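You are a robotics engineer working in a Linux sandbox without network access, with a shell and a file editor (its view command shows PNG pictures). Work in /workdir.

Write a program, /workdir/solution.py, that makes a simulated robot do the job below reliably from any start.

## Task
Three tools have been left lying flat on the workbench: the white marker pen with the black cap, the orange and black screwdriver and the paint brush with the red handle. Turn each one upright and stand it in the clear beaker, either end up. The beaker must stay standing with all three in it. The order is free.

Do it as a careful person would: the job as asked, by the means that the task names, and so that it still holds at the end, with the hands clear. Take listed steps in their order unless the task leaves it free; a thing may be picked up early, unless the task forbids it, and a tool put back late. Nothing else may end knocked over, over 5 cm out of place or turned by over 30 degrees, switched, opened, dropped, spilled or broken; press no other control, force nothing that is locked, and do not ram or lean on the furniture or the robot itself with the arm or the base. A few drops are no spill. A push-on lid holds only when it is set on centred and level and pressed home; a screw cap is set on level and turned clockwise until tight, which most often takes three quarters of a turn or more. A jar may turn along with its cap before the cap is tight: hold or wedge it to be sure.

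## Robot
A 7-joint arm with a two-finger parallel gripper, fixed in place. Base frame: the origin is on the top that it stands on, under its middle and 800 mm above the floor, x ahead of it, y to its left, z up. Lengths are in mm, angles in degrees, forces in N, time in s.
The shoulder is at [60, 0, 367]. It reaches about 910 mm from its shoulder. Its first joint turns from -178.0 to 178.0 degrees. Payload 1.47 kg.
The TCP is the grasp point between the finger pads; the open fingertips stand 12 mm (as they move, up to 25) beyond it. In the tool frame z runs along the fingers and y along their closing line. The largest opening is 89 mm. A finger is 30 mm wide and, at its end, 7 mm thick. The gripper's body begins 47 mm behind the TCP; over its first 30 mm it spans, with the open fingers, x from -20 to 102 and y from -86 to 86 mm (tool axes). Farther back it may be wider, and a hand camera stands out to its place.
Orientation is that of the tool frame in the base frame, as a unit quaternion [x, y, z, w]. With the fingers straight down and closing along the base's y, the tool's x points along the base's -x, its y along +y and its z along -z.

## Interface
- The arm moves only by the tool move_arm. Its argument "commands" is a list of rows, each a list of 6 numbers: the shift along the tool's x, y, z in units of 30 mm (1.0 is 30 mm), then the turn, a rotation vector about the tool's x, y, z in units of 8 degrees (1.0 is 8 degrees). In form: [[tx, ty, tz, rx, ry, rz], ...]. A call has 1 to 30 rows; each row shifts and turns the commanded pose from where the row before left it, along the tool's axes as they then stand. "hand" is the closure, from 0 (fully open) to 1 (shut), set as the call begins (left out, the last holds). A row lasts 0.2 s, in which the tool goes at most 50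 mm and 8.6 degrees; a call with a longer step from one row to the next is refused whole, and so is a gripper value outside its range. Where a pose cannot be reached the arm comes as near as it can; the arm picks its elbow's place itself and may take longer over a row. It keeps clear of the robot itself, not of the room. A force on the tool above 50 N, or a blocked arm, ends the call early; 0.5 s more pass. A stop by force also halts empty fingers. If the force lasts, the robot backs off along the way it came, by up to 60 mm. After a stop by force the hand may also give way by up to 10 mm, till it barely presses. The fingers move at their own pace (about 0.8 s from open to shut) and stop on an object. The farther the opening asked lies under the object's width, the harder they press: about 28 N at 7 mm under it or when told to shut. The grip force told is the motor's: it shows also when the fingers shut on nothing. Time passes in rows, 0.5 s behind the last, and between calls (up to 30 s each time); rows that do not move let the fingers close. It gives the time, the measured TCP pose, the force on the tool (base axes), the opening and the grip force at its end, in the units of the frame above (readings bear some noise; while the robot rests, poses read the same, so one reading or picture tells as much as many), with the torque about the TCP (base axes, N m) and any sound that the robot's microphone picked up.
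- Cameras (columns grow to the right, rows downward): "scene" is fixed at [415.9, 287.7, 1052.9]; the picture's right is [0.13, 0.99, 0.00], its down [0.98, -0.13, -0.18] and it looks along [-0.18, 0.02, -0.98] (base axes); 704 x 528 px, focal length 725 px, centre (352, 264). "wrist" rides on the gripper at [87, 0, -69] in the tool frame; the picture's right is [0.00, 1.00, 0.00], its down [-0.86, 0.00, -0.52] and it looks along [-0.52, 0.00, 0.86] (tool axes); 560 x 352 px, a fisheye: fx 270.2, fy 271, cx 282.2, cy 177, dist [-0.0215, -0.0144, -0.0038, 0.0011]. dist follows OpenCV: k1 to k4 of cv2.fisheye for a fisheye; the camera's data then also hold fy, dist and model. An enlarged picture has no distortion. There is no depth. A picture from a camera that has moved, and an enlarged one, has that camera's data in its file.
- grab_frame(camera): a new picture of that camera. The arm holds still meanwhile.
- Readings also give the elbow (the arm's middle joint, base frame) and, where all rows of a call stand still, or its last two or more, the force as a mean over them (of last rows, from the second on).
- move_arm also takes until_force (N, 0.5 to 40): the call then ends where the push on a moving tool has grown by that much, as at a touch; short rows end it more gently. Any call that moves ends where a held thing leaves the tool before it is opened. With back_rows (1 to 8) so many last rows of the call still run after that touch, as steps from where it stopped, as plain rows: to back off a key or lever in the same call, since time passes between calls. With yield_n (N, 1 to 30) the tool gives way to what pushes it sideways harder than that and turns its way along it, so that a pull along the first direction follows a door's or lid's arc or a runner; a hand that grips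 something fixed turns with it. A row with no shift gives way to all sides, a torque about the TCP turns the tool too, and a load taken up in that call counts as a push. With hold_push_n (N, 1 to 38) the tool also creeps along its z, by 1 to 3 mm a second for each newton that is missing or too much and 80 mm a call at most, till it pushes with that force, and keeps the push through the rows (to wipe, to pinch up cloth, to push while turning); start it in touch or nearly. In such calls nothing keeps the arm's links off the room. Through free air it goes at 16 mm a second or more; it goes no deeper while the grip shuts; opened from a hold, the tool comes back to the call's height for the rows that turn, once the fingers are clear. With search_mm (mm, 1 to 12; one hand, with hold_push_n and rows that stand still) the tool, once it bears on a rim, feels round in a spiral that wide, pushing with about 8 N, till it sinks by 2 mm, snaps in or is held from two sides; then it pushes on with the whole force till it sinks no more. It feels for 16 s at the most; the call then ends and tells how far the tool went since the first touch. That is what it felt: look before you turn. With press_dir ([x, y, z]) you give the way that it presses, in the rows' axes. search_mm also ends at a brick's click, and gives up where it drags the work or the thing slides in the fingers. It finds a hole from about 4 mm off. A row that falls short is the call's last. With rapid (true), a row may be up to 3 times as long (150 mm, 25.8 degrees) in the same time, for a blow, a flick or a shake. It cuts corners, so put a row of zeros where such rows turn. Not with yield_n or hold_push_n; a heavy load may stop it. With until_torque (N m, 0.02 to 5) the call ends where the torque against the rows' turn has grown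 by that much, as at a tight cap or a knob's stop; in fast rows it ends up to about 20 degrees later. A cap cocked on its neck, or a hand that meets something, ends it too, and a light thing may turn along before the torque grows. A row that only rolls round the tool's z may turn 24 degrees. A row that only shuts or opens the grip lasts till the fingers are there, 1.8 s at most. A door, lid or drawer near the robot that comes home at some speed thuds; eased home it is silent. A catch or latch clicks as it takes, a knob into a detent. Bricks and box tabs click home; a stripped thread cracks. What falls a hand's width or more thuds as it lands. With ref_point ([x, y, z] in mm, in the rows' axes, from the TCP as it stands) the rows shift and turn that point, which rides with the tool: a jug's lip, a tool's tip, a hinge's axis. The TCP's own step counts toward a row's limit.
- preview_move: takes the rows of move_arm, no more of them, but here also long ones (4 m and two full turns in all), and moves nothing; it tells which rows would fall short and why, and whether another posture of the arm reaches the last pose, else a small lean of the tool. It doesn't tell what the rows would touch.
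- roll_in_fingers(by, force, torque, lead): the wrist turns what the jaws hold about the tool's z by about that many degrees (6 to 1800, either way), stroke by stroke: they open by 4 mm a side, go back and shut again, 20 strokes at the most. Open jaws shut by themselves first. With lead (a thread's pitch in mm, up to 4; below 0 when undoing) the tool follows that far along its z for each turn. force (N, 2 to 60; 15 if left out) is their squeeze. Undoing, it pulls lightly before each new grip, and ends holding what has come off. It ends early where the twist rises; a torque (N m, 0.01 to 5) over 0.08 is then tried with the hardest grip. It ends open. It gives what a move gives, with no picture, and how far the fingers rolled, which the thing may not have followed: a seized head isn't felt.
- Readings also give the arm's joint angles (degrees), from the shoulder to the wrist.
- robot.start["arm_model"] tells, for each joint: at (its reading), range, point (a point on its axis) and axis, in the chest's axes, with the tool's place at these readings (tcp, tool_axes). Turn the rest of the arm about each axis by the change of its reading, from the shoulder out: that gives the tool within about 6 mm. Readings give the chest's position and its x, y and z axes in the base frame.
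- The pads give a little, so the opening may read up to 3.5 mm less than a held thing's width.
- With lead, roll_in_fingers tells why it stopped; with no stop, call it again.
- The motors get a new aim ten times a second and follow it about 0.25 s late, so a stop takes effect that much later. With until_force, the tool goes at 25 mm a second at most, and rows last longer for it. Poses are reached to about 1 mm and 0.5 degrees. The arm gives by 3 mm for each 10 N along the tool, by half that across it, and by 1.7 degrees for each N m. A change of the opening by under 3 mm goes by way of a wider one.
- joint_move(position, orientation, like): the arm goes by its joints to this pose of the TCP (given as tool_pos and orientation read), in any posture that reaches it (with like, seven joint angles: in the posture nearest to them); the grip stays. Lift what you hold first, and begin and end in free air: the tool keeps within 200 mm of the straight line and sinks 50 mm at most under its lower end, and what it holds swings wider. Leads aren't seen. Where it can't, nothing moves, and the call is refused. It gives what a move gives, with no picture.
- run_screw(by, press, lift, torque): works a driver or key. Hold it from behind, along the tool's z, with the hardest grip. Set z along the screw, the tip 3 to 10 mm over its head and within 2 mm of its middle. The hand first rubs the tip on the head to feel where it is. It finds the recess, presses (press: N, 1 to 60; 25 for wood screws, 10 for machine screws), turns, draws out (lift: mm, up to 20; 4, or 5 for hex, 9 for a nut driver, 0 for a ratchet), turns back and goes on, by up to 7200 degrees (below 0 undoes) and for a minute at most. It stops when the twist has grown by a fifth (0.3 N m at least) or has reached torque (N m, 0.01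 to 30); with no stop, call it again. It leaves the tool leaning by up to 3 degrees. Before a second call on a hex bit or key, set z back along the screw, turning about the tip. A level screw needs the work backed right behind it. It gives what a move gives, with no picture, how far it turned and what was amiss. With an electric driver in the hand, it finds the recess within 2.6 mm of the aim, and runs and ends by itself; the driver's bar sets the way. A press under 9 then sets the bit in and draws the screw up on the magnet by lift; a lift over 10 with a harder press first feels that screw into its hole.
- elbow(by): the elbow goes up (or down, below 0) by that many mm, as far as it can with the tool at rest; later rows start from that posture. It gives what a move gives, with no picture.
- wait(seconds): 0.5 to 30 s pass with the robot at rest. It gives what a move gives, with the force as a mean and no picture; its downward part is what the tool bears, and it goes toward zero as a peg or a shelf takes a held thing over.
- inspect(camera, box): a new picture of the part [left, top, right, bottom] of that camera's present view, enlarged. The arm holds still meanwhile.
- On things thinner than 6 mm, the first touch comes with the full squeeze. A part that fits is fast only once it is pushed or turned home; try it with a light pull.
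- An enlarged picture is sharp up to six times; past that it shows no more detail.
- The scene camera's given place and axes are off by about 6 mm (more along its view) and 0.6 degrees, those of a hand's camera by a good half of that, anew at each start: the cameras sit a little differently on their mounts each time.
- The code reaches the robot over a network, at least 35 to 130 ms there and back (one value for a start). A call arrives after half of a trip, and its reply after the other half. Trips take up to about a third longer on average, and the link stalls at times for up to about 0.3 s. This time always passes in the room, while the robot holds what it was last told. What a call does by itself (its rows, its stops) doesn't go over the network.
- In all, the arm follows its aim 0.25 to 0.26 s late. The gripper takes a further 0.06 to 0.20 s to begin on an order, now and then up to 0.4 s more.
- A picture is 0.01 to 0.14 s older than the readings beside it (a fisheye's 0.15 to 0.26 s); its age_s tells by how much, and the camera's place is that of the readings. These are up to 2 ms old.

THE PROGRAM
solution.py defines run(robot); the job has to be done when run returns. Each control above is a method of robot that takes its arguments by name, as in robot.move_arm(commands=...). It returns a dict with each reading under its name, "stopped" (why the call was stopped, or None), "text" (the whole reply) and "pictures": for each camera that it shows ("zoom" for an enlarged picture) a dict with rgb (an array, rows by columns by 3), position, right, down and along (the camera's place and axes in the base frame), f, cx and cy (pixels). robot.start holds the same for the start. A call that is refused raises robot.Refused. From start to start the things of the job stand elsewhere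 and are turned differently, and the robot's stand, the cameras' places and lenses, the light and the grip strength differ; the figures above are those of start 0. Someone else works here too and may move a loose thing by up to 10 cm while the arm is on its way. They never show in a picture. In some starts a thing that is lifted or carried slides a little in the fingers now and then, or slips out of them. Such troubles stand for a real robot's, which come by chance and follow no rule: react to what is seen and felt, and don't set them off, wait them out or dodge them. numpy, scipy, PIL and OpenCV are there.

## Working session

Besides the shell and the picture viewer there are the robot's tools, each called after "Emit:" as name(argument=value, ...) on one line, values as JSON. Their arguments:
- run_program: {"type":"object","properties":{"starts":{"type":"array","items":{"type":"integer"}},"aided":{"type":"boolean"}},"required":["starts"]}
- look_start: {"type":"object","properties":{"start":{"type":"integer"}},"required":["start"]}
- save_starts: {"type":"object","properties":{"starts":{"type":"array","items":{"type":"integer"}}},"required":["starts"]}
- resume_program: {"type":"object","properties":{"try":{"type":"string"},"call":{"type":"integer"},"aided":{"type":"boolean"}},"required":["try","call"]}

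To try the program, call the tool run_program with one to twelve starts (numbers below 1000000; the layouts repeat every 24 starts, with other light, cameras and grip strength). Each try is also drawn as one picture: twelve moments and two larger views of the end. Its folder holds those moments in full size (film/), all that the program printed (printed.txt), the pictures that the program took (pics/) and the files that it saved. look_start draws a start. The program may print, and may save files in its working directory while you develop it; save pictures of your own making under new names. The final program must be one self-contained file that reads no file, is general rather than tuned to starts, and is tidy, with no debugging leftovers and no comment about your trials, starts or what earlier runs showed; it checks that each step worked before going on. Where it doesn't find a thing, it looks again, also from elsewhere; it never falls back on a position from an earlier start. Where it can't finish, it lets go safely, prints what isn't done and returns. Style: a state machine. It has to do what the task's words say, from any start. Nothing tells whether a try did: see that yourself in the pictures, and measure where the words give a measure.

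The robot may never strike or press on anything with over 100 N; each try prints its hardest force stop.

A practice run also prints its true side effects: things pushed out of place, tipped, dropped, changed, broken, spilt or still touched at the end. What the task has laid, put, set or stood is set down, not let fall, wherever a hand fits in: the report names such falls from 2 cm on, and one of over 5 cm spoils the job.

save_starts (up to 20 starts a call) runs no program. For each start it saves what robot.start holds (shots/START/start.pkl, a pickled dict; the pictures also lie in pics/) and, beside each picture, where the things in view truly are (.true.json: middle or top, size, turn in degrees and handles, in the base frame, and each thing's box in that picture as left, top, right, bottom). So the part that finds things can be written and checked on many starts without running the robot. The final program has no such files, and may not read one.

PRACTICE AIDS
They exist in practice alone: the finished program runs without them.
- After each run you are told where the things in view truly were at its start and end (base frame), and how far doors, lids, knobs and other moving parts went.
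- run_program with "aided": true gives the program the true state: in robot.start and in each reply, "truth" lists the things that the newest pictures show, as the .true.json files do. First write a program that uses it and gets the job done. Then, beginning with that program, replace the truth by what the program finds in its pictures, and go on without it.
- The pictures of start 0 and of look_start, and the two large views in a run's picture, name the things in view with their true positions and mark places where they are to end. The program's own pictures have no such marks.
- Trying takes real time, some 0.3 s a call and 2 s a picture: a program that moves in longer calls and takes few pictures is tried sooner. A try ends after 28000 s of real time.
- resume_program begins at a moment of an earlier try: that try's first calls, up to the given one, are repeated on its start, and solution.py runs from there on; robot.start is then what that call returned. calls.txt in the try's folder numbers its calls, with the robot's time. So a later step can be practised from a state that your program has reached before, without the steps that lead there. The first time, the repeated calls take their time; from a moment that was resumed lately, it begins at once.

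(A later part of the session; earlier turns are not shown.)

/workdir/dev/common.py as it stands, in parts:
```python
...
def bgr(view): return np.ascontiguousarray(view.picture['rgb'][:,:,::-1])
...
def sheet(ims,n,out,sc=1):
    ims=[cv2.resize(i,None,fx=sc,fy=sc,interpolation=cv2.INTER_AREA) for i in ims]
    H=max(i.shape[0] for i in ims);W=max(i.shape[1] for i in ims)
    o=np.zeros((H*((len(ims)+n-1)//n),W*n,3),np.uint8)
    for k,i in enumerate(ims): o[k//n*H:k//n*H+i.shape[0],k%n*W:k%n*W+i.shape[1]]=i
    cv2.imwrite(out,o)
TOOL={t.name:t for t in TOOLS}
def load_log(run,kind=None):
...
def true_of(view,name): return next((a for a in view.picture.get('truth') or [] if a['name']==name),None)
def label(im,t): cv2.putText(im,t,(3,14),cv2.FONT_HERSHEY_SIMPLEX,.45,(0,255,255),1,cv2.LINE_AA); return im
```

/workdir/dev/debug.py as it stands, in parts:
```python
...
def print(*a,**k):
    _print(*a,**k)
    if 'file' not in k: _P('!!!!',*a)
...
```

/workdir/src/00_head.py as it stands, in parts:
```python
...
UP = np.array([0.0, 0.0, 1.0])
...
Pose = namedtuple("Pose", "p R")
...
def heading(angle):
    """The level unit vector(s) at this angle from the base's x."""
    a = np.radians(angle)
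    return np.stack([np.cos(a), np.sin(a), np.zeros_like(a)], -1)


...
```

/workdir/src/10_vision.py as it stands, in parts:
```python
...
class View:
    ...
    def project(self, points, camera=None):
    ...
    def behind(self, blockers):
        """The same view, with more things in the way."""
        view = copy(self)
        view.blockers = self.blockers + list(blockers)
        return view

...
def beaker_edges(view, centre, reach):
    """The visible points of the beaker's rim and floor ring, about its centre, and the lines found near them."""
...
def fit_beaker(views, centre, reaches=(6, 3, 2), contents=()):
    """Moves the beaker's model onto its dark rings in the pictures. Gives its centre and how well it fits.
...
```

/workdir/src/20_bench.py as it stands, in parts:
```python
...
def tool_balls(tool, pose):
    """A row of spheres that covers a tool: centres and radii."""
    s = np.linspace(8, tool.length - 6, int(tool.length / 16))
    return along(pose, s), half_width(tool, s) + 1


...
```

View /workdir/dev/t.png

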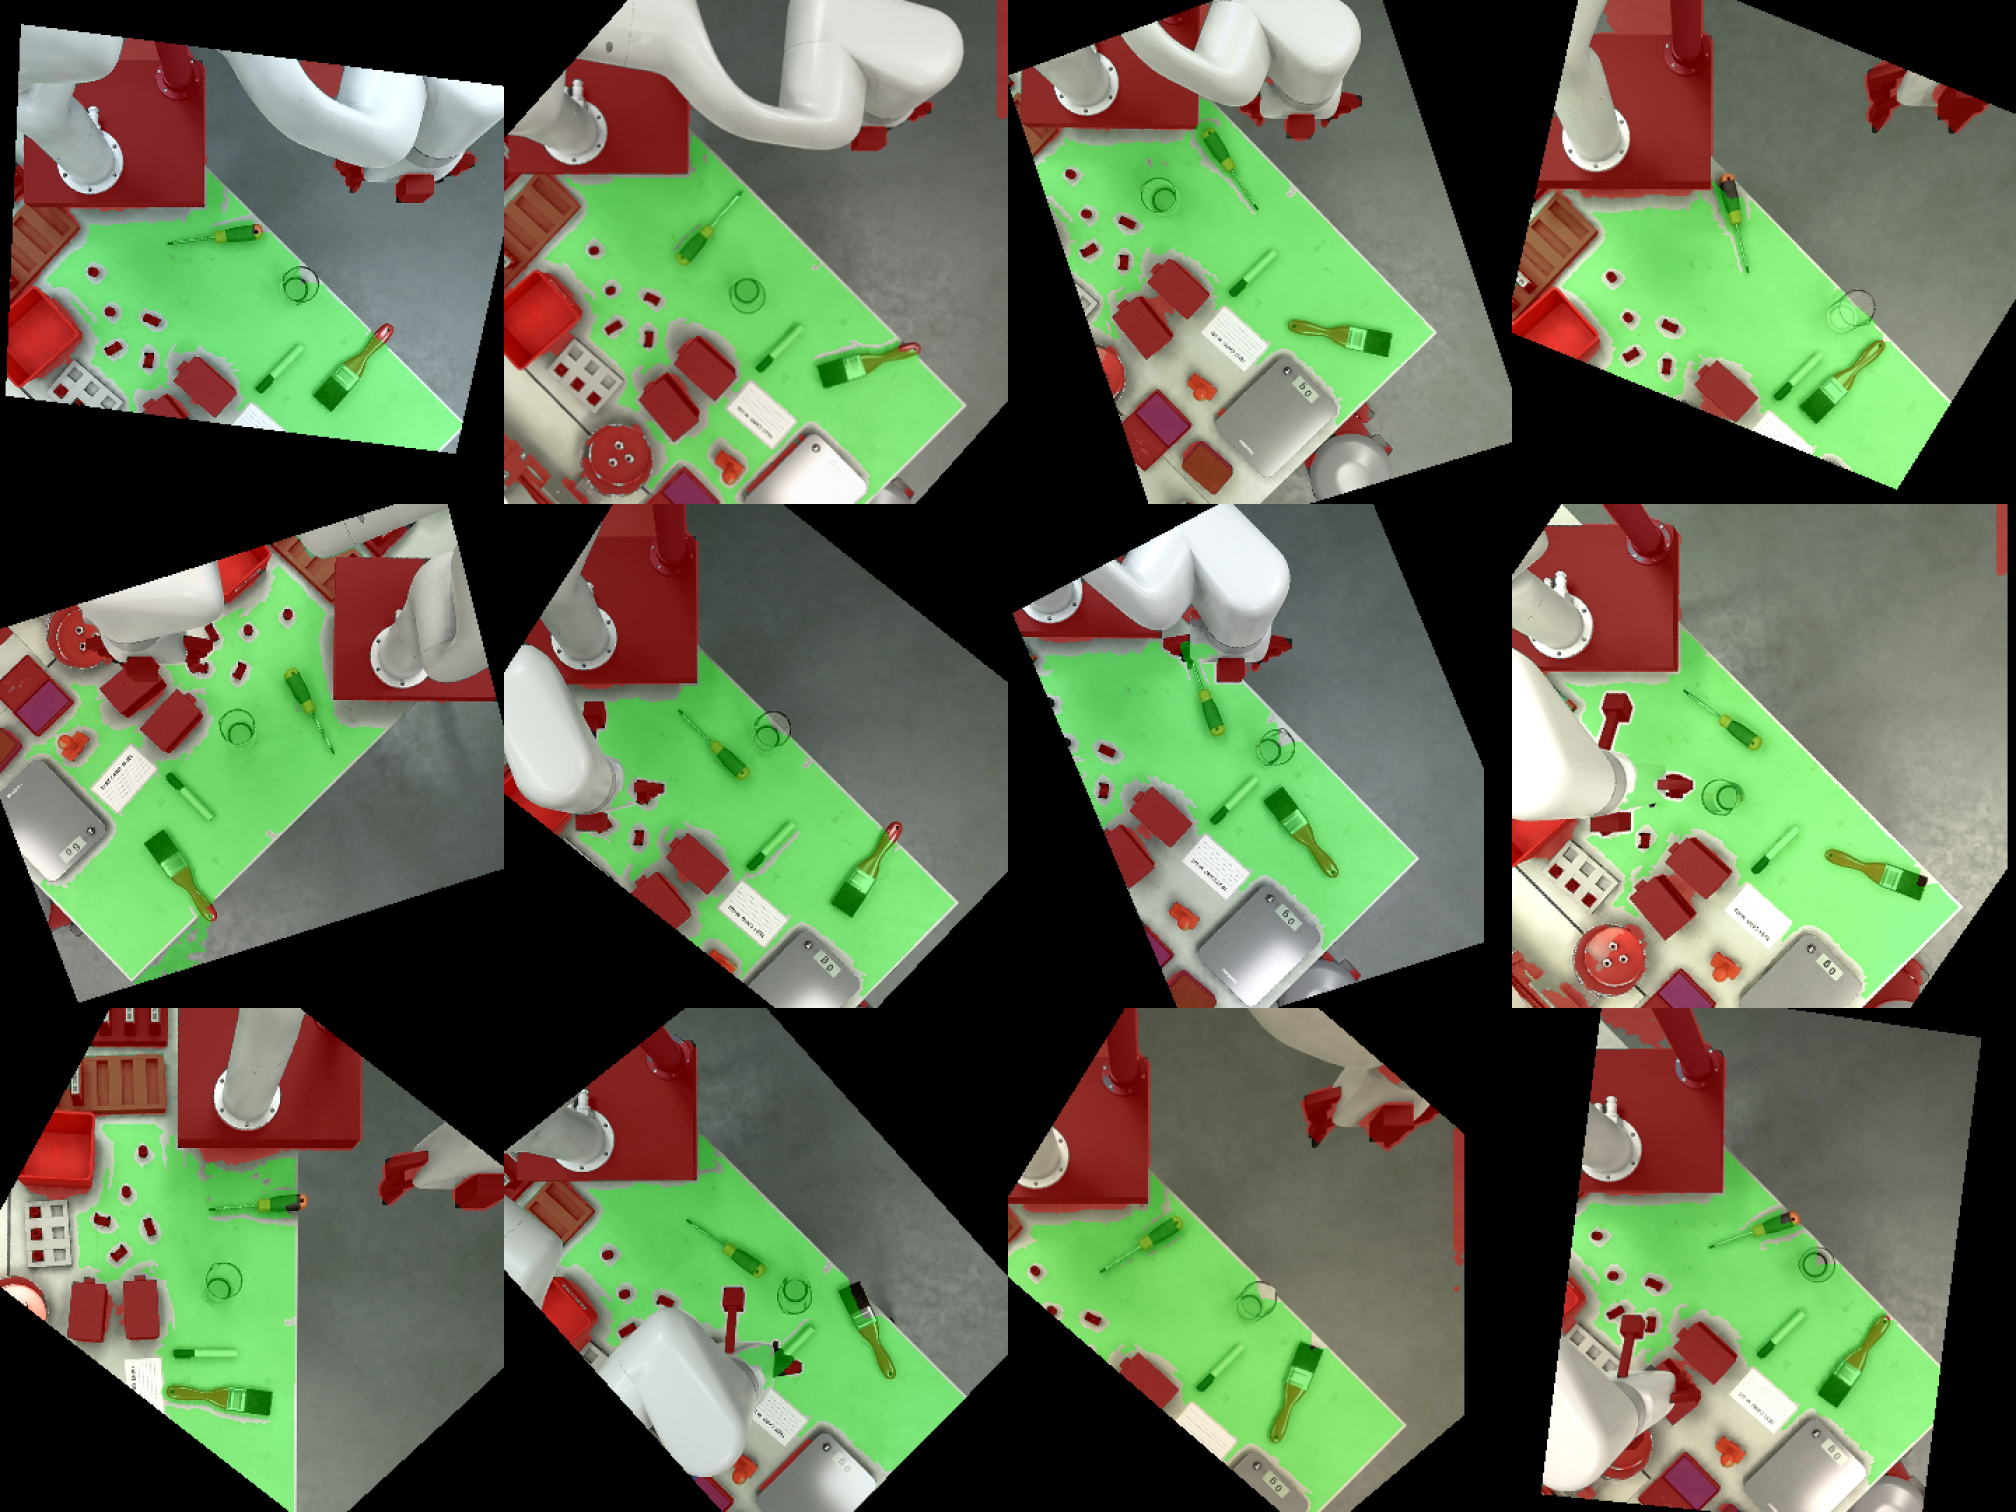

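```bash
cd /workdir && cat > dev/t_err.py <<'E'
import sys,re,collections,numpy as np
D=collections.defaultdict(list)
for run in sys.argv[1:]:
    st=None
    for l in open(run+'/trace.txt'):
        m=re.match(r'\s*\d+ #\d+ == (\w+) (\w*)',l)
        if m: st=m.groups() if m.group(1) in('carry','aim','insert') else (m.group(1),''); continue
        m=re.match(r'\s+beaker \[.*?\] q ([\d.]+).*err \[(.*)\]',l)
        if m: D[st].append((np.hypot(*map(float,m.group(2).split())),float(m.group(1))))
        elif re.match(r'\s+beaker None',l): D[st].append((np.nan,0))
for k in sorted(D):
    e=np.array(D[k]); print(k,len(e),'none',np.isnan(e[:,0]).sum(),'err pct',np.nanpercentile(e[:,0],[50,80,95,100]).round(1),'q',np.percentile(e[e[:,1]>0,1],[0,10,50]).round(2))
E
python dev/t_err.py runs/009_*; grep -h "standing" runs/009_*/trace.txt | cut -c1-150 | head -70
```

```text
('aim', 'marker') 14 none 1 err pct [1.2 3.3 4.5 4.6] q [0.35 0.36 0.6 ]
('aim', 'paint') 9 none 1 err pct [1.2 1.8 2.6 2.9] q [0.38 0.44 0.6 ]
('aim', 'screwdriver') 7 none 0 err pct [1.  1.5 1.7 1.8] q [0.46 0.49 0.59]
('calibrate', '') 24 none 0 err pct [3.8 5.1 5.6 6.1] q [0.65 0.69 0.96]
('carry', 'marker') 16 none 0 err pct [ 1.5  2.6 11.9 33.4] q [0.41 0.44 0.64]
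('carry', 'paint') 9 none 0 err pct [0.7 1.2 1.6 1.8] q [0.52 0.54 0.61]
('carry', 'screwdriver') 7 none 0 err pct [0.8 1.3 1.5 1.5] q [0.64 0.66 0.69]
('check', '') 49 none 9 err pct [1.  1.4 1.9 4.5] q [0.32 0.39 0.5 ]
('insert', 'marker') 10 none 1 err pct [0.7 1.3 1.5 1.5] q [0.44 0.5  0.61]
('insert', 'paint') 7 none 0 err pct [1.2 1.7 4.  4.9] q [0.44 0.48 0.62]
('insert', 'screwdriver') 7 none 0 err pct [0.8 0.9 1.1 1.2] q [0.49 0.54 0.67]
('survey', '') 68 none 5 err pct [ 0.9  2.   7.2 10. ] q [0.3  0.32 0.55]
      standing screwdriver q 0.90 foot [-3.3  4.9  2.4] mouth [-4.6  5.2] was [-5.1  3.9] [-13.1   8.3] err [-3.1  2.8  1.4] tilt 89.2 (true 93)
      standing screwdriver q 0.86 foot [-3.9  3.2  4.8] mouth [-2.8  0.3] was [-3.3  4.9] [-4.6  5.2] err [-0.9 -3.7  3.7] tilt 88.0 (true 93)
      standing marker pen q 0.74 foot [15.5 -7.   4.2] mouth [16.2 -6.5] was [21.5 -3.9] [21.6  3.2] err [ 0.8 -0.1  0.7] tilt 89.5 (true 90)
      standing screwdriver q 0.85 foot [-5.   4.4  2.2] mouth [-5.4  5.9] was [-3.9  3.2] [-2.8  0.3] err [-2.7  3.6  1.2] tilt 89.1 (true 93)
      standing marker pen q 0.75 foot [15.1 -7.2  4.9] mouth [15.6 -7.9] was [15.5 -7. ] [16.2 -6.5] err [-0.8 -2.   1.4] tilt 89.4 (true 90)
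      standing screwdriver q 0.80 foot [-5.6  3.   4.6] mouth [-5.1  1.4] was [-5.   4.4] [-5.4  5.9] err [-3.4 -2.1  3.5] tilt 88.9 (true 93)
      standing paint brush q 0.64 foot [ -0.8 -17.7   0. ] mouth [  8.6 -19.1] was [ -4.1 -20.9] [  0.2 -22.6] err [ 1.9  0.2 -0.6] tilt 84.2 (true 89
      standing marker pen q 0.55 foot [15.6 -7.3  3.4] mouth [14. -4.] was [15.1 -7.2] [15.6 -7.9] err [-1.5 -0.  -0.1] tilt 87.7 (true 88)
      standing screwdriver q 0.76 foot [-5.   5.1  2.3] mouth [-7.5  5. ] was [-5.6  3. ] [-5.1  1.4] err [-4.6  2.5  1.2] tilt 88.4 (true 93)
      standing screwdriver q 0.90 foot [ 3.4 -4.7  3.4] mouth [ 11.9 -12.7] was [ 4.9 -4. ] [ 10.5 -10.6] err [ 2.6 -2.2  0.6] tilt 82.6 (true 85)
      standing screwdriver q 0.86 foot [ 4.  -5.5  2.3] mouth [ 13.7 -14.2] was [ 3.4 -4.7] [ 11.9 -12.7] err [ 3.6 -3.1 -0.8] tilt 81.9 (true 85)
      standing marker pen q 0.74 foot [-10.9   9.3   4.1] mouth [-11.8   9.2] was [-20.   -5.1] [-13.2 -15.9] err [ 0.4 -0.2  0.6] tilt 89.4 (true 90)
      standing screwdriver q 0.79 foot [ 6.1 -6.6  1.7] mouth [ 7.2 -6.7] was [ 4.  -5.5] [ 13.7 -14.2] err [ 4.4 -3.1  0.7] tilt 89.3 (true 93)
      standing marker pen q 0.81 foot [-5.1 16.5  4.1] mouth [-14.7   4.6] was [-10.9   9.3] [-11.8   9.2] err [-2.2 -3.8 -0.5] tilt 80.3 (true 90)
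      standing screwdriver q 0.73 foot [ 5.8 -6.7  2.4] mouth [ 6.9 -7.6] was [ 6.1 -6.6] [ 7.2 -6.7] err [ 2.9 -5.1  1.4] tilt 89.1 (true 93)
      standing marker pen q 0.82 foot [-2.6 15.3  3.7] mouth [-1.6 18.5] was [-5.1 16.5] [-14.7   4.6] err [-2.2 -3.1  0.2] tilt 87.9 (true 77)
      standing screwdriver q 0.84 foot [ 6.3 -7.2  3.7] mouth [14.6  3.2] was [ 5.8 -6.7] [ 6.9 -7.6] err [ 1.4 -4.5  1.6] tilt 81.6 (true 92)
      standing paint brush q 0.44 foot [-18.8   0.8   1.9] mouth [-22.1   3.4] was [-19.4   1. ] [-19.    1.1] err [-1.1  2.3  1.8] tilt 87.4 (true 90
      standing marker pen q 0.77 foot [-6.8 10.9  4.9] mouth [ 3.2 21.9] was [-2.6 15.3] [-1.6 18.5] err [ 0.5 -0.6 -0.6] tilt 80.5 (true 80)
      standing screwdriver q 0.62 foot [  8.5 -10.1   5.5] mouth [16.5 -2.9] was [ 6.3 -7.2] [14.6  3.2] err [ 3.8 -9.4  3.7] tilt 83.0 (true 92)
      standing screwdriver q 0.74 foot [-5.1  2.4  4.1] mouth [-14.4   7.9] was [-5.1  3.1] [-12.7   7.4] err [-1.3  1.4  1.4] tilt 83.1 (true 85)
      standing screwdriver q 0.97 foot [-10.3  10.3   4.5] mouth [-14.8   8.7] was [-5.1  2.4] [-14.4   7.9] err [ 0.6 -1.9  2.4] tilt 86.9 (true 85)
      standing screwdriver q 0.91 foot [-8.1 11.4  4.2] mouth [-10.5  10.9] was [-10.3  10.3] [-14.8   8.7] err [ 0.6 -0.4  2.1] tilt 88.5 (true 85)
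      standing screwdriver q 0.97 foot [-9.9  9.8  4.5] mouth [-14.6   8.9] was [-8.1 11.4] [-10.5  10.9] err [ 0.6 -1.7  2.4] tilt 87.0 (true 85)
      standing screwdriver q 0.81 foot [-5.4  2.3  4.3] mouth [-13.4   7.6] was [-9.9  9.8] [-14.6   8.9] err [0.4 1.2 1.7] tilt 83.9 (true 85)
      standing marker pen q 0.75 foot [10.5 -8.6  4.1] mouth [11.2 -8.4] was [19.9 11.3] [10.6 20.3] err [0.6 1.1 0.6] tilt 89.6 (true 90)
      standing screwdriver q 0.71 foot [-9.6  4.   2.6] mouth [-9.2  4.8] was [-5.4  2.3] [-13.4   7.6] err [-2.6  3.5  1.6] tilt 89.4 (true 93)
      standing marker pen q 0.77 foot [17.6 -1.7  3.1] mouth [  7.2 -11.9] was [10.5 -8.6] [11.2 -8.4] err [-1.1 -1.2 -1.4] tilt 80.8 (true 90)
      standing screwdriver q 0.73 foot [-11.    1.3   3.4] mouth [-10.6   3.1] was [-9.6  4. ] [-9.2  4.8] err [-3.7  1.2  2.3] tilt 88.9 (true 93)
      standing marker pen q 0.80 foot [  7.  -10.8   6.7] mouth [23.4 -2.9] was [17.6 -1.7] [  7.2 -11.9] err [ 1.6 -0.   1.6] tilt 78.1 (true 77)
      standing screwdriver q 0.48 foot [-10.2  -0.3   3.9] mouth [-1.6 17.5] was [-11.    1.3] [-10.6   3.1] err [-2.9  2.9  0.5] tilt 77.6 (true 97)
      standing marker pen q 0.77 foot [23.2 -8.5  2.6] mouth [11.  17.2] was [  7.  -10.8] [23.4 -2.9] err [ 0.4 -0.5 -2.3] tilt 72.6 (true 68)
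      standing screwdriver q 0.64 foot [-13.2  -0.7   6.1] mouth [-11.6  11.5] was [-10.2  -0.3] [-1.6 17.5] err [-7.4 -3.7  4.1] tilt 82.0 (true 95)
      standing screwdriver q 0.83 foot [-5.2  1.9  3.2] mouth [-17.1   2.3] was [-5.8 -0.6] [-15.   -0.3] err [-2.2 -1.3  0.3] tilt 82.5 (true 85)
      standing screwdriver q 0.87 foot [-4.8  0.8  3.7] mouth [-16.8   2.9] was [-5.2  1.9] [-17.1   2.3] err [-1.7 -0.2  0.7] tilt 82.3 (true 85)
      standing marker pen q 0.73 foot [15.  11.5  5.4] mouth [-0.  22.8] was [14.7 14.8] [ 2.6 21.1] err [ 0.4 -0.2  0.2] tilt 78.0 (true 78)
      standing screwdriver q 0.79 foot [-5.8  1.1  3.4] mouth [-18.2   0.2] was [-4.8  0.8] [-16.8   2.9] err [-3.  -2.1  0.4] tilt 82.1 (true 85)
      standing marker pen q 0.54 foot [19.8 14.6  7.1] mouth [ 1.5 24. ] was [15.  11.5] [-0.  22.8] err [2.3 1.1 1.5] tilt 76.6 (true 78)
      standing screwdriver q 0.78 foot [-5.1  3.   3.4] mouth [-17.7   1. ] was [-5.8  1.1] [-18.2   0.2] err [-2.5 -1.8  0.4] tilt 81.9 (true 85)
      standing paint brush q 0.70 foot [ 19.8 -12.2   0.7] mouth [ 2.  -1.3] was [16.1 -9.8] [13.1 -6.7] err [-0.4  0.4 -0.1] tilt 77.3 (true 76)
      standing marker pen q 0.47 foot [17.5 15.4  2.1] mouth [-6.5 15.3] was [19.8 14.6] [ 1.5 24. ] err [-3.6 -6.2 -3.9] tilt 75.3 (true 77)
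      standing screwdriver q 0.85 foot [-5.8  1.7  3.7] mouth [-18.5   0.3] was [-5.1  3. ] [-17.7   1. ] err [-3.3 -1.4  0.6] tilt 81.9 (true 85)
      standing screwdriver q 0.86 foot [-5.6  1.7  3.6] mouth [-16.4   4.9] was [-7.   1.9] [-15.2   4.2] err [-1.3  0.6  0.7] tilt 82.8 (true 85)
      standing screwdriver q 0.84 foot [-7.2  1.6  3.2] mouth [-16.6   4.3] was [-5.6  1.7] [-16.4   4.9] err [-1.1  0.5  0.6] tilt 83.8 (true 85)
      standing marker pen q 0.75 foot [12.4  0.3  4.1] mouth [13.   0.9] was [15.5 15.5] [ 3.6 20.9] err [0.8 0.8 0.6] tilt 89.5 (true 90)
      standing screwdriver q 0.71 foot [-8.2  1.8  3.1] mouth [-18.9   4.6] was [-7.2  1.6] [-16.6   4.3] err [-3.5  1.   0.3] tilt 83.0 (true 87)
      standing screwdriver q 0.89 foot [-7.3  3.1  4.2] mouth [15.6 -9.6] was [-5.9  3.6] [-13.3   8.3] err [-3.5  1.1  1. ] tilt 73.7 (true 109)
      standing screwdriver q 0.91 foot [-6.8  3.4  5.1] mouth [15.4 -8. ] was [-7.3  3.1] [15.6 -9.6] err [-3.5  2.2  2.2] tilt 74.2 (true 109)
      standing screwdriver q 0.96 foot [-4.7 17.   3. ] mouth [ 4.6 16.7] was [-6.8  3.4] [15.4 -8. ] err [-3.   4.9  3.4] tilt 84.1 (true 109)
      standing screwdriver q 0.81 foot [-4.   1.7  7.8] mouth [  8.9 -19.9] was [-4.7 17. ] [ 4.6 16.7] err [-2.8 -3.1  4.6] tilt 73.7 (true 109)
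      standing screwdriver q 0.88 foot [-4.6  8.1  6.8] mouth [  9.5 -10.6] was [-4.   1.7] [  8.9 -19.9] err [-2.2  5.8  4.2] tilt 74.9 (true 109)
      standing screwdriver q 0.88 foot [-3.3  4.9  4.8] mouth [ 11.7 -10.9] was [-4.6  8.1] [  9.5 -10.6] err [-3.6  3.4  2.8] tilt 76.2 (true 109)
      standing screwdriver q 0.85 foot [-1.7  5.9  5.2] mouth [11.3 -9.7] was [-3.3  4.9] [ 11.7 -10.9] err [-5.7  3.3  3.6] tilt 77.0 (true 108)
      standing marker pen q 0.66 foot [-16.9 -13.4   4.9] mouth [ -6.5 -21.7] was [-18.4  -8.3] [-14.9 -14.7] err [-0.  -0.8 -0.4] tilt 81.5 (true 80)
      standing screwdriver q 0.71 foot [-2.1  5.8  4.4] mouth [ 15.1 -10.1] was [-1.7  5.9] [11.3 -9.7] err [-2.6  2.5  1. ] tilt 75.3 (true 108)
      standing marker pen q 0.72 foot [-19.1 -10.6   6.4] mouth [ -6.9 -21.3] was [-16.9 -13.4] [ -6.5 -21.7] err [-0.5 -0.8  0.6] tilt 79.4 (true 80)
      standing screwdriver q 0.85 foot [-1.5  6.9  5.3] mouth [13.  -8.7] was [-2.1  5.8] [ 15.1 -10.1] err [-4.7  2.9  2.4] tilt 76.4 (true 108)
      standing paint brush q 0.65 foot [-21.2  10.4   0.7] mouth [-10.7   4. ] was [-22.1  10.3] [-13.2   4.2] err [ 1.2 -0.5 -0.3] tilt 82.4 (true 82
      standing marker pen q 0.32 foot [-20.6  -3.4   3.3] mouth [-2.6 -3.1] was [-19.1 -10.6] [ -6.9 -21.3] err [ 1.8 16.7 -2.7] tilt 78.7 (true 80)
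      standing screwdriver q 0.82 foot [-1.6  5.2  4.5] mouth [15.7 -9.2] was [-1.5  6.9] [13.  -8.7] err [-1.5  3.8  1.3] tilt 75.8 (true 108)
      standing paint brush q 0.63 foot [-21.3  10.1   0.8] mouth [-10.9   4.1] was [-21.2  10.4] [-10.7   4. ] err [ 1.1 -0.3 -0.2] tilt 82.6 (true 82
      standing marker pen q 0.32 foot [-21.5  -4.2   3.6] mouth [-2.3 -2.8] was [-19.1 -10.6] [ -6.9 -21.3] err [ 2.  16.9 -2.5] tilt 77.9 (true 80)
      standing screwdriver q 0.76 foot [-0.7  4.9  4.3] mouth [15.4 -9.4] was [-1.6  5.2] [15.7 -9.2] err [-1.7  3.7  1.4] tilt 76.4 (true 108)
      standing paint brush q 0.57 foot [-20.9  10.3   0.6] mouth [-10.6   3.9] was [-21.3  10.1] [-10.9   4.1] err [ 1.1 -0.5 -0.3] tilt 82.6 (true 82
      standing marker pen q 0.62 foot [-17.6 -12.4   5.5] mouth [ -6.3 -22.8] was [-19.1 -10.6] [ -6.9 -21.3] err [-0.5 -1.2 -0.2] tilt 80.1 (true 80)
      standing screwdriver q 0.78 foot [-0.9  5.6  4.1] mouth [ 15.1 -10.9] was [-0.7  4.9] [15.4 -9.4] err [-2.3  2.   0.8] tilt 75.6 (true 108)
      standing screwdriver q 0.84 foot [-5.3  1.7  2.5] mouth [-3.9  1.7] was [-5.5  2.8] [-14.    5.8] err [-2.9  1.2  1.5] tilt 89.1 (true 93)
      standing screwdriver q 0.86 foot [-4.   0.6  4.4] mouth [-3.3 -1.4] was [-5.3  1.7] [-3.9  1.7] err [-2.  -2.4  3.4] tilt 88.7 (true 93)
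      standing marker pen q 0.66 foot [18.9  6.   4.3] mouth [20.2  5.5] was [21.   3.6] [21. -4.] err [-0.5  0.3  0.7] tilt 89.1 (true 90)
      standing screwdriver q 0.69 foot [-5.1  2.7  2. ] mouth [-5.8  3.6] was [-4.   0.6] [-3.3 -1.4] err [-5.4  2.5  1. ] tilt 89.3 (true 93)
```

```bash
cd /workdir && grep -l "foot \[12.4  0.3" runs/009*/trace.txt; grep -B22 -A6 "foot \[12.4  0.3" runs/009*/trace.txt | cut -c26-210; grep -B16 -A2 "foot \[-10.9   9.3   4.1" runs/009*/trace.txt | cut -c26-210
```

```text
runs/009_start5/trace.txt
-      lying paint brush (array([417.7, 645.1]), -33) q 0.84/1 last 0.84 err [1.8 4.3 0.5] tilt 0.0 (true 0)
-  127 #76 == choose screwdriver 
-  127 #76 == approach marker pen ((118.0, 42, 0, False), '')
-      lying marker pen (array([513.5, 321.8]), 135) q 0.88/1 last 0.88 err [ 1.1 -0.9  0.3] tilt 0.0 (true 0)
-      lying marker pen (array([513.5, 322.1]), 135) q 0.87/1 last 0.87 err [ 1.1 -0.5  0.3] tilt 0.0 (true 0)
-  139 #83 == grip marker pen 
-      held q 0.77 grip 125 foot moved [ 0.5 -0.3 -0.4] turn [ 0.  -0.5  0.4] err [ 0.2 -0.1  0.5] tilt 0.6 (true 0)
-  147 #91 == carry marker pen 
-      held q 0.85 grip 124 foot moved [2.  0.2 2.5] turn [ 0.  -0.8 -0.2] err [ 3.6 -0.1  2. ] tilt 89.0 (true 89)
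-      beaker [235.9 364.8] q 0.65/6 last 0.65 err [ 0.1 -0. ]
-      standing screwdriver q 0.84 foot [-7.2  1.6  3.2] mouth [-16.6   4.3] was [-5.6  1.7] [-16.4   4.9] err [-1.1  0.5  0.6] tilt 83.8 (true 85)
-  153 #94 == aim marker pen (np.float64(-7.5), array([19.6, -3.1, 14.9, -2.3]), array([15.1, 15.2,  2.5, 21.3]), 'room', np.float64(2.9))
-      held q 0.90 grip 122 foot moved [0.8 0.2 0.9] turn [ 0.  -1.  -0.1] err [ 5.5 -0.6  3.2] tilt 88.0 (true 86)
-      beaker [236.7 364.5] q 0.58/6 last 0.58 err [ 0.9 -0.3]
-  159 #99 == insert marker pen 
-      held q 0.74 grip 122 foot moved [ 4.7 -1.1 17.7] turn [0.1 8.9 0.7] err [11.4 -1.6  6.6] tilt 78.2 (true 85)
-      beaker [235.8 364.6] q 0.75/6 last 0.75 err [ 0.  -0.3]
-  168 #103 == release marker pen 
-      [stop] #105 move_arm stopped in row 3: the force on the tool changed by as much a F [1.6, -0.9, 1.6] z 128.1 w 16.8
-  179 #108 == check marker pen 
-      beaker [219.  379.9] q 0.55/6 last 0.13 err [ 0.2 -1. ]
-      beaker [218.8 380. ] q 0.50/6 last 0.50 err [ 0.  -0.9]
:      standing marker pen q 0.75 foot [12.4  0.3  4.1] mouth [13.   0.9] was [15.5 15.5] [ 3.6 20.9] err [0.8 0.8 0.6] tilt 89.5 (true 90)
-      standing screwdriver q 0.71 foot [-8.2  1.8  3.1] mouth [-18.9   4.6] was [-7.2  1.6] [-16.6   4.3] err [-3.5  1.   0.3] tilt 83.0 (true 87)
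-  186 #114 == survey marker pen 
-      beaker [218.3 380.7] q 0.50/6 last 0.50 err [-0.4 -0.1]
-      lying paint brush (array([417.7, 645.1]), -33) q 0.83/1 last 0.83 err [1.9 4.3 0.5] tilt 0.0 (true 0)
-  190 #117 == choose marker pen 
-  190 #117 == approach paint brush ((79.0, 0, 7, False), 'RELAY')
t-      held q 0.80 grip 125 foot moved [-0.3 -0.   0.1] turn [ 0.   0.6 -0.5] err [ 2.1 -0.8 -0.8] tilt -0.5 (true 0)
t-  139 #93 == carry marker pen 
t-      held q 0.98 grip 125 foot moved [3.2 1.  1. ] turn [-0.  -0.8  0.6] err [-0.2  1.9  2.2] tilt 88.7 (true 89)
t-      beaker [334.7 433.2] q 0.80/6 last 0.80 err [ 0.5 -0.1]
t-      standing screwdriver q 0.86 foot [ 4.  -5.5  2.3] mouth [ 13.7 -14.2] was [ 3.4 -4.7] [ 11.9 -12.7] err [ 3.6 -3.1 -0.8] tilt 81.9 (true 85)
t-  150 #97 == aim marker pen (np.float64(127.5), array([-12.2,  16.1,  -7.7,  11.3]), array([-20.7,  -5.4, -13. , -17. ]), 'room', np.float64(2.8))
t-      held q 0.92 grip 122 foot moved [ 1.4 -0.6  2.5] turn [ 0.  -0.6  0.3] err [-2.7  4.2  3.4] tilt 86.3 (true 85)
t-      beaker [334.7 433.3] q 0.73/6 last 0.73 err [ 0.5 -0.1]
t-  156 #103 == insert marker pen 
t-      held q 0.76 grip 121 foot moved [ 4.1 -0.6 15.6] turn [0.  6.8 0.3] err [-6.1  9.5  7.8] tilt 79.1 (true 85)
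t-      beaker [335.5 432.4] q 0.60/6 last 0.60 err [0.4 0. ]
t-  165 #107 == release marker pen 
t-      [stop] #109 move_arm stopped in row 3: the force on the tool changed by as much a F [-0.1, -1.0, 1.8] z 127.9 w 17.0
t-  176 #112 == check marker pen 
t-      beaker [335.8 410.7] q 0.65/6 last 0.13 err [0.6 0.3]
t-      beaker [336.1 410.6] q 0.43/6 last 0.43 err [0.9 0.2]
t:      standing marker pen q 0.74 foot [-10.9   9.3   4.1] mouth [-11.8   9.2] was [-20.   -5.1] [-13.2 -15.9] err [ 0.4 -0.2  0.6] tilt 89.4 (true 90)
t-      standing screwdriver q 0.79 foot [ 6.1 -6.6  1.7] mouth [ 7.2 -6.7] was [ 4.  -5.5] [ 13.7 -14.2] err [ 4.4 -3.1  0.7] tilt 89.3 (true 93)
t-  185 #119 == survey marker pen 
```

```bash
cd /workdir && cat > dev/t_chk.py <<'E'
exec(open('/workdir/dev/common.py').read())
ims=[]
for run in sys.argv[2:]:
  for e in load_log(run,'beaker'):
    v=e['views'][0]; t=true_of(v,'lab beaker')
    if t is None or v.picture['rgb'].shape[1]==704: continue
    b=np.r_[t['centre'][:2]+2*heading(float(t['yaw']))[:2],0]
    cont=[tool_balls(TOOL[k],Pose(*p)) for k,p in e['stood'].items()]
    c,q=fit_beaker([v],b,(8,4,2),cont)
    if q>float(sys.argv[1]): continue
    im=bgr(v); vv=v.behind((c+p,r) for p,r in cont); E=beaker_edges(vv,c,2)
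    if E:
      for p,s in zip(E[1][0],E[1][2]): cv2.circle(im,tuple(np.rint(p).astype(int).tolist()),1,(0,255,0) if s>.5 else (0,0,255),-1)
    m=v.project(b+60*UP); r=95*v.picture['f']/np.linalg.norm(v.camera.p-b-60*UP); k=140/r
    im=cv2.warpAffine(im,np.array([[k,0,100-k*m[0]],[0,k,140-k*m[1]]]),(200,280),flags=cv2.INTER_CUBIC)
    ims.append(label(np.ascontiguousarray(im[::-1,::-1]),v.file[14:16]+v.file[-13:-9]+' %.2f %d %.0f'%(q,len(E[0]) if E else 0,np.linalg.norm(c-b))))
print(len(ims)); sheet(ims[:30],10,'dev/t.png')
E
python dev/t_chk.py 0.42 runs/009_*
```

```text
26
```

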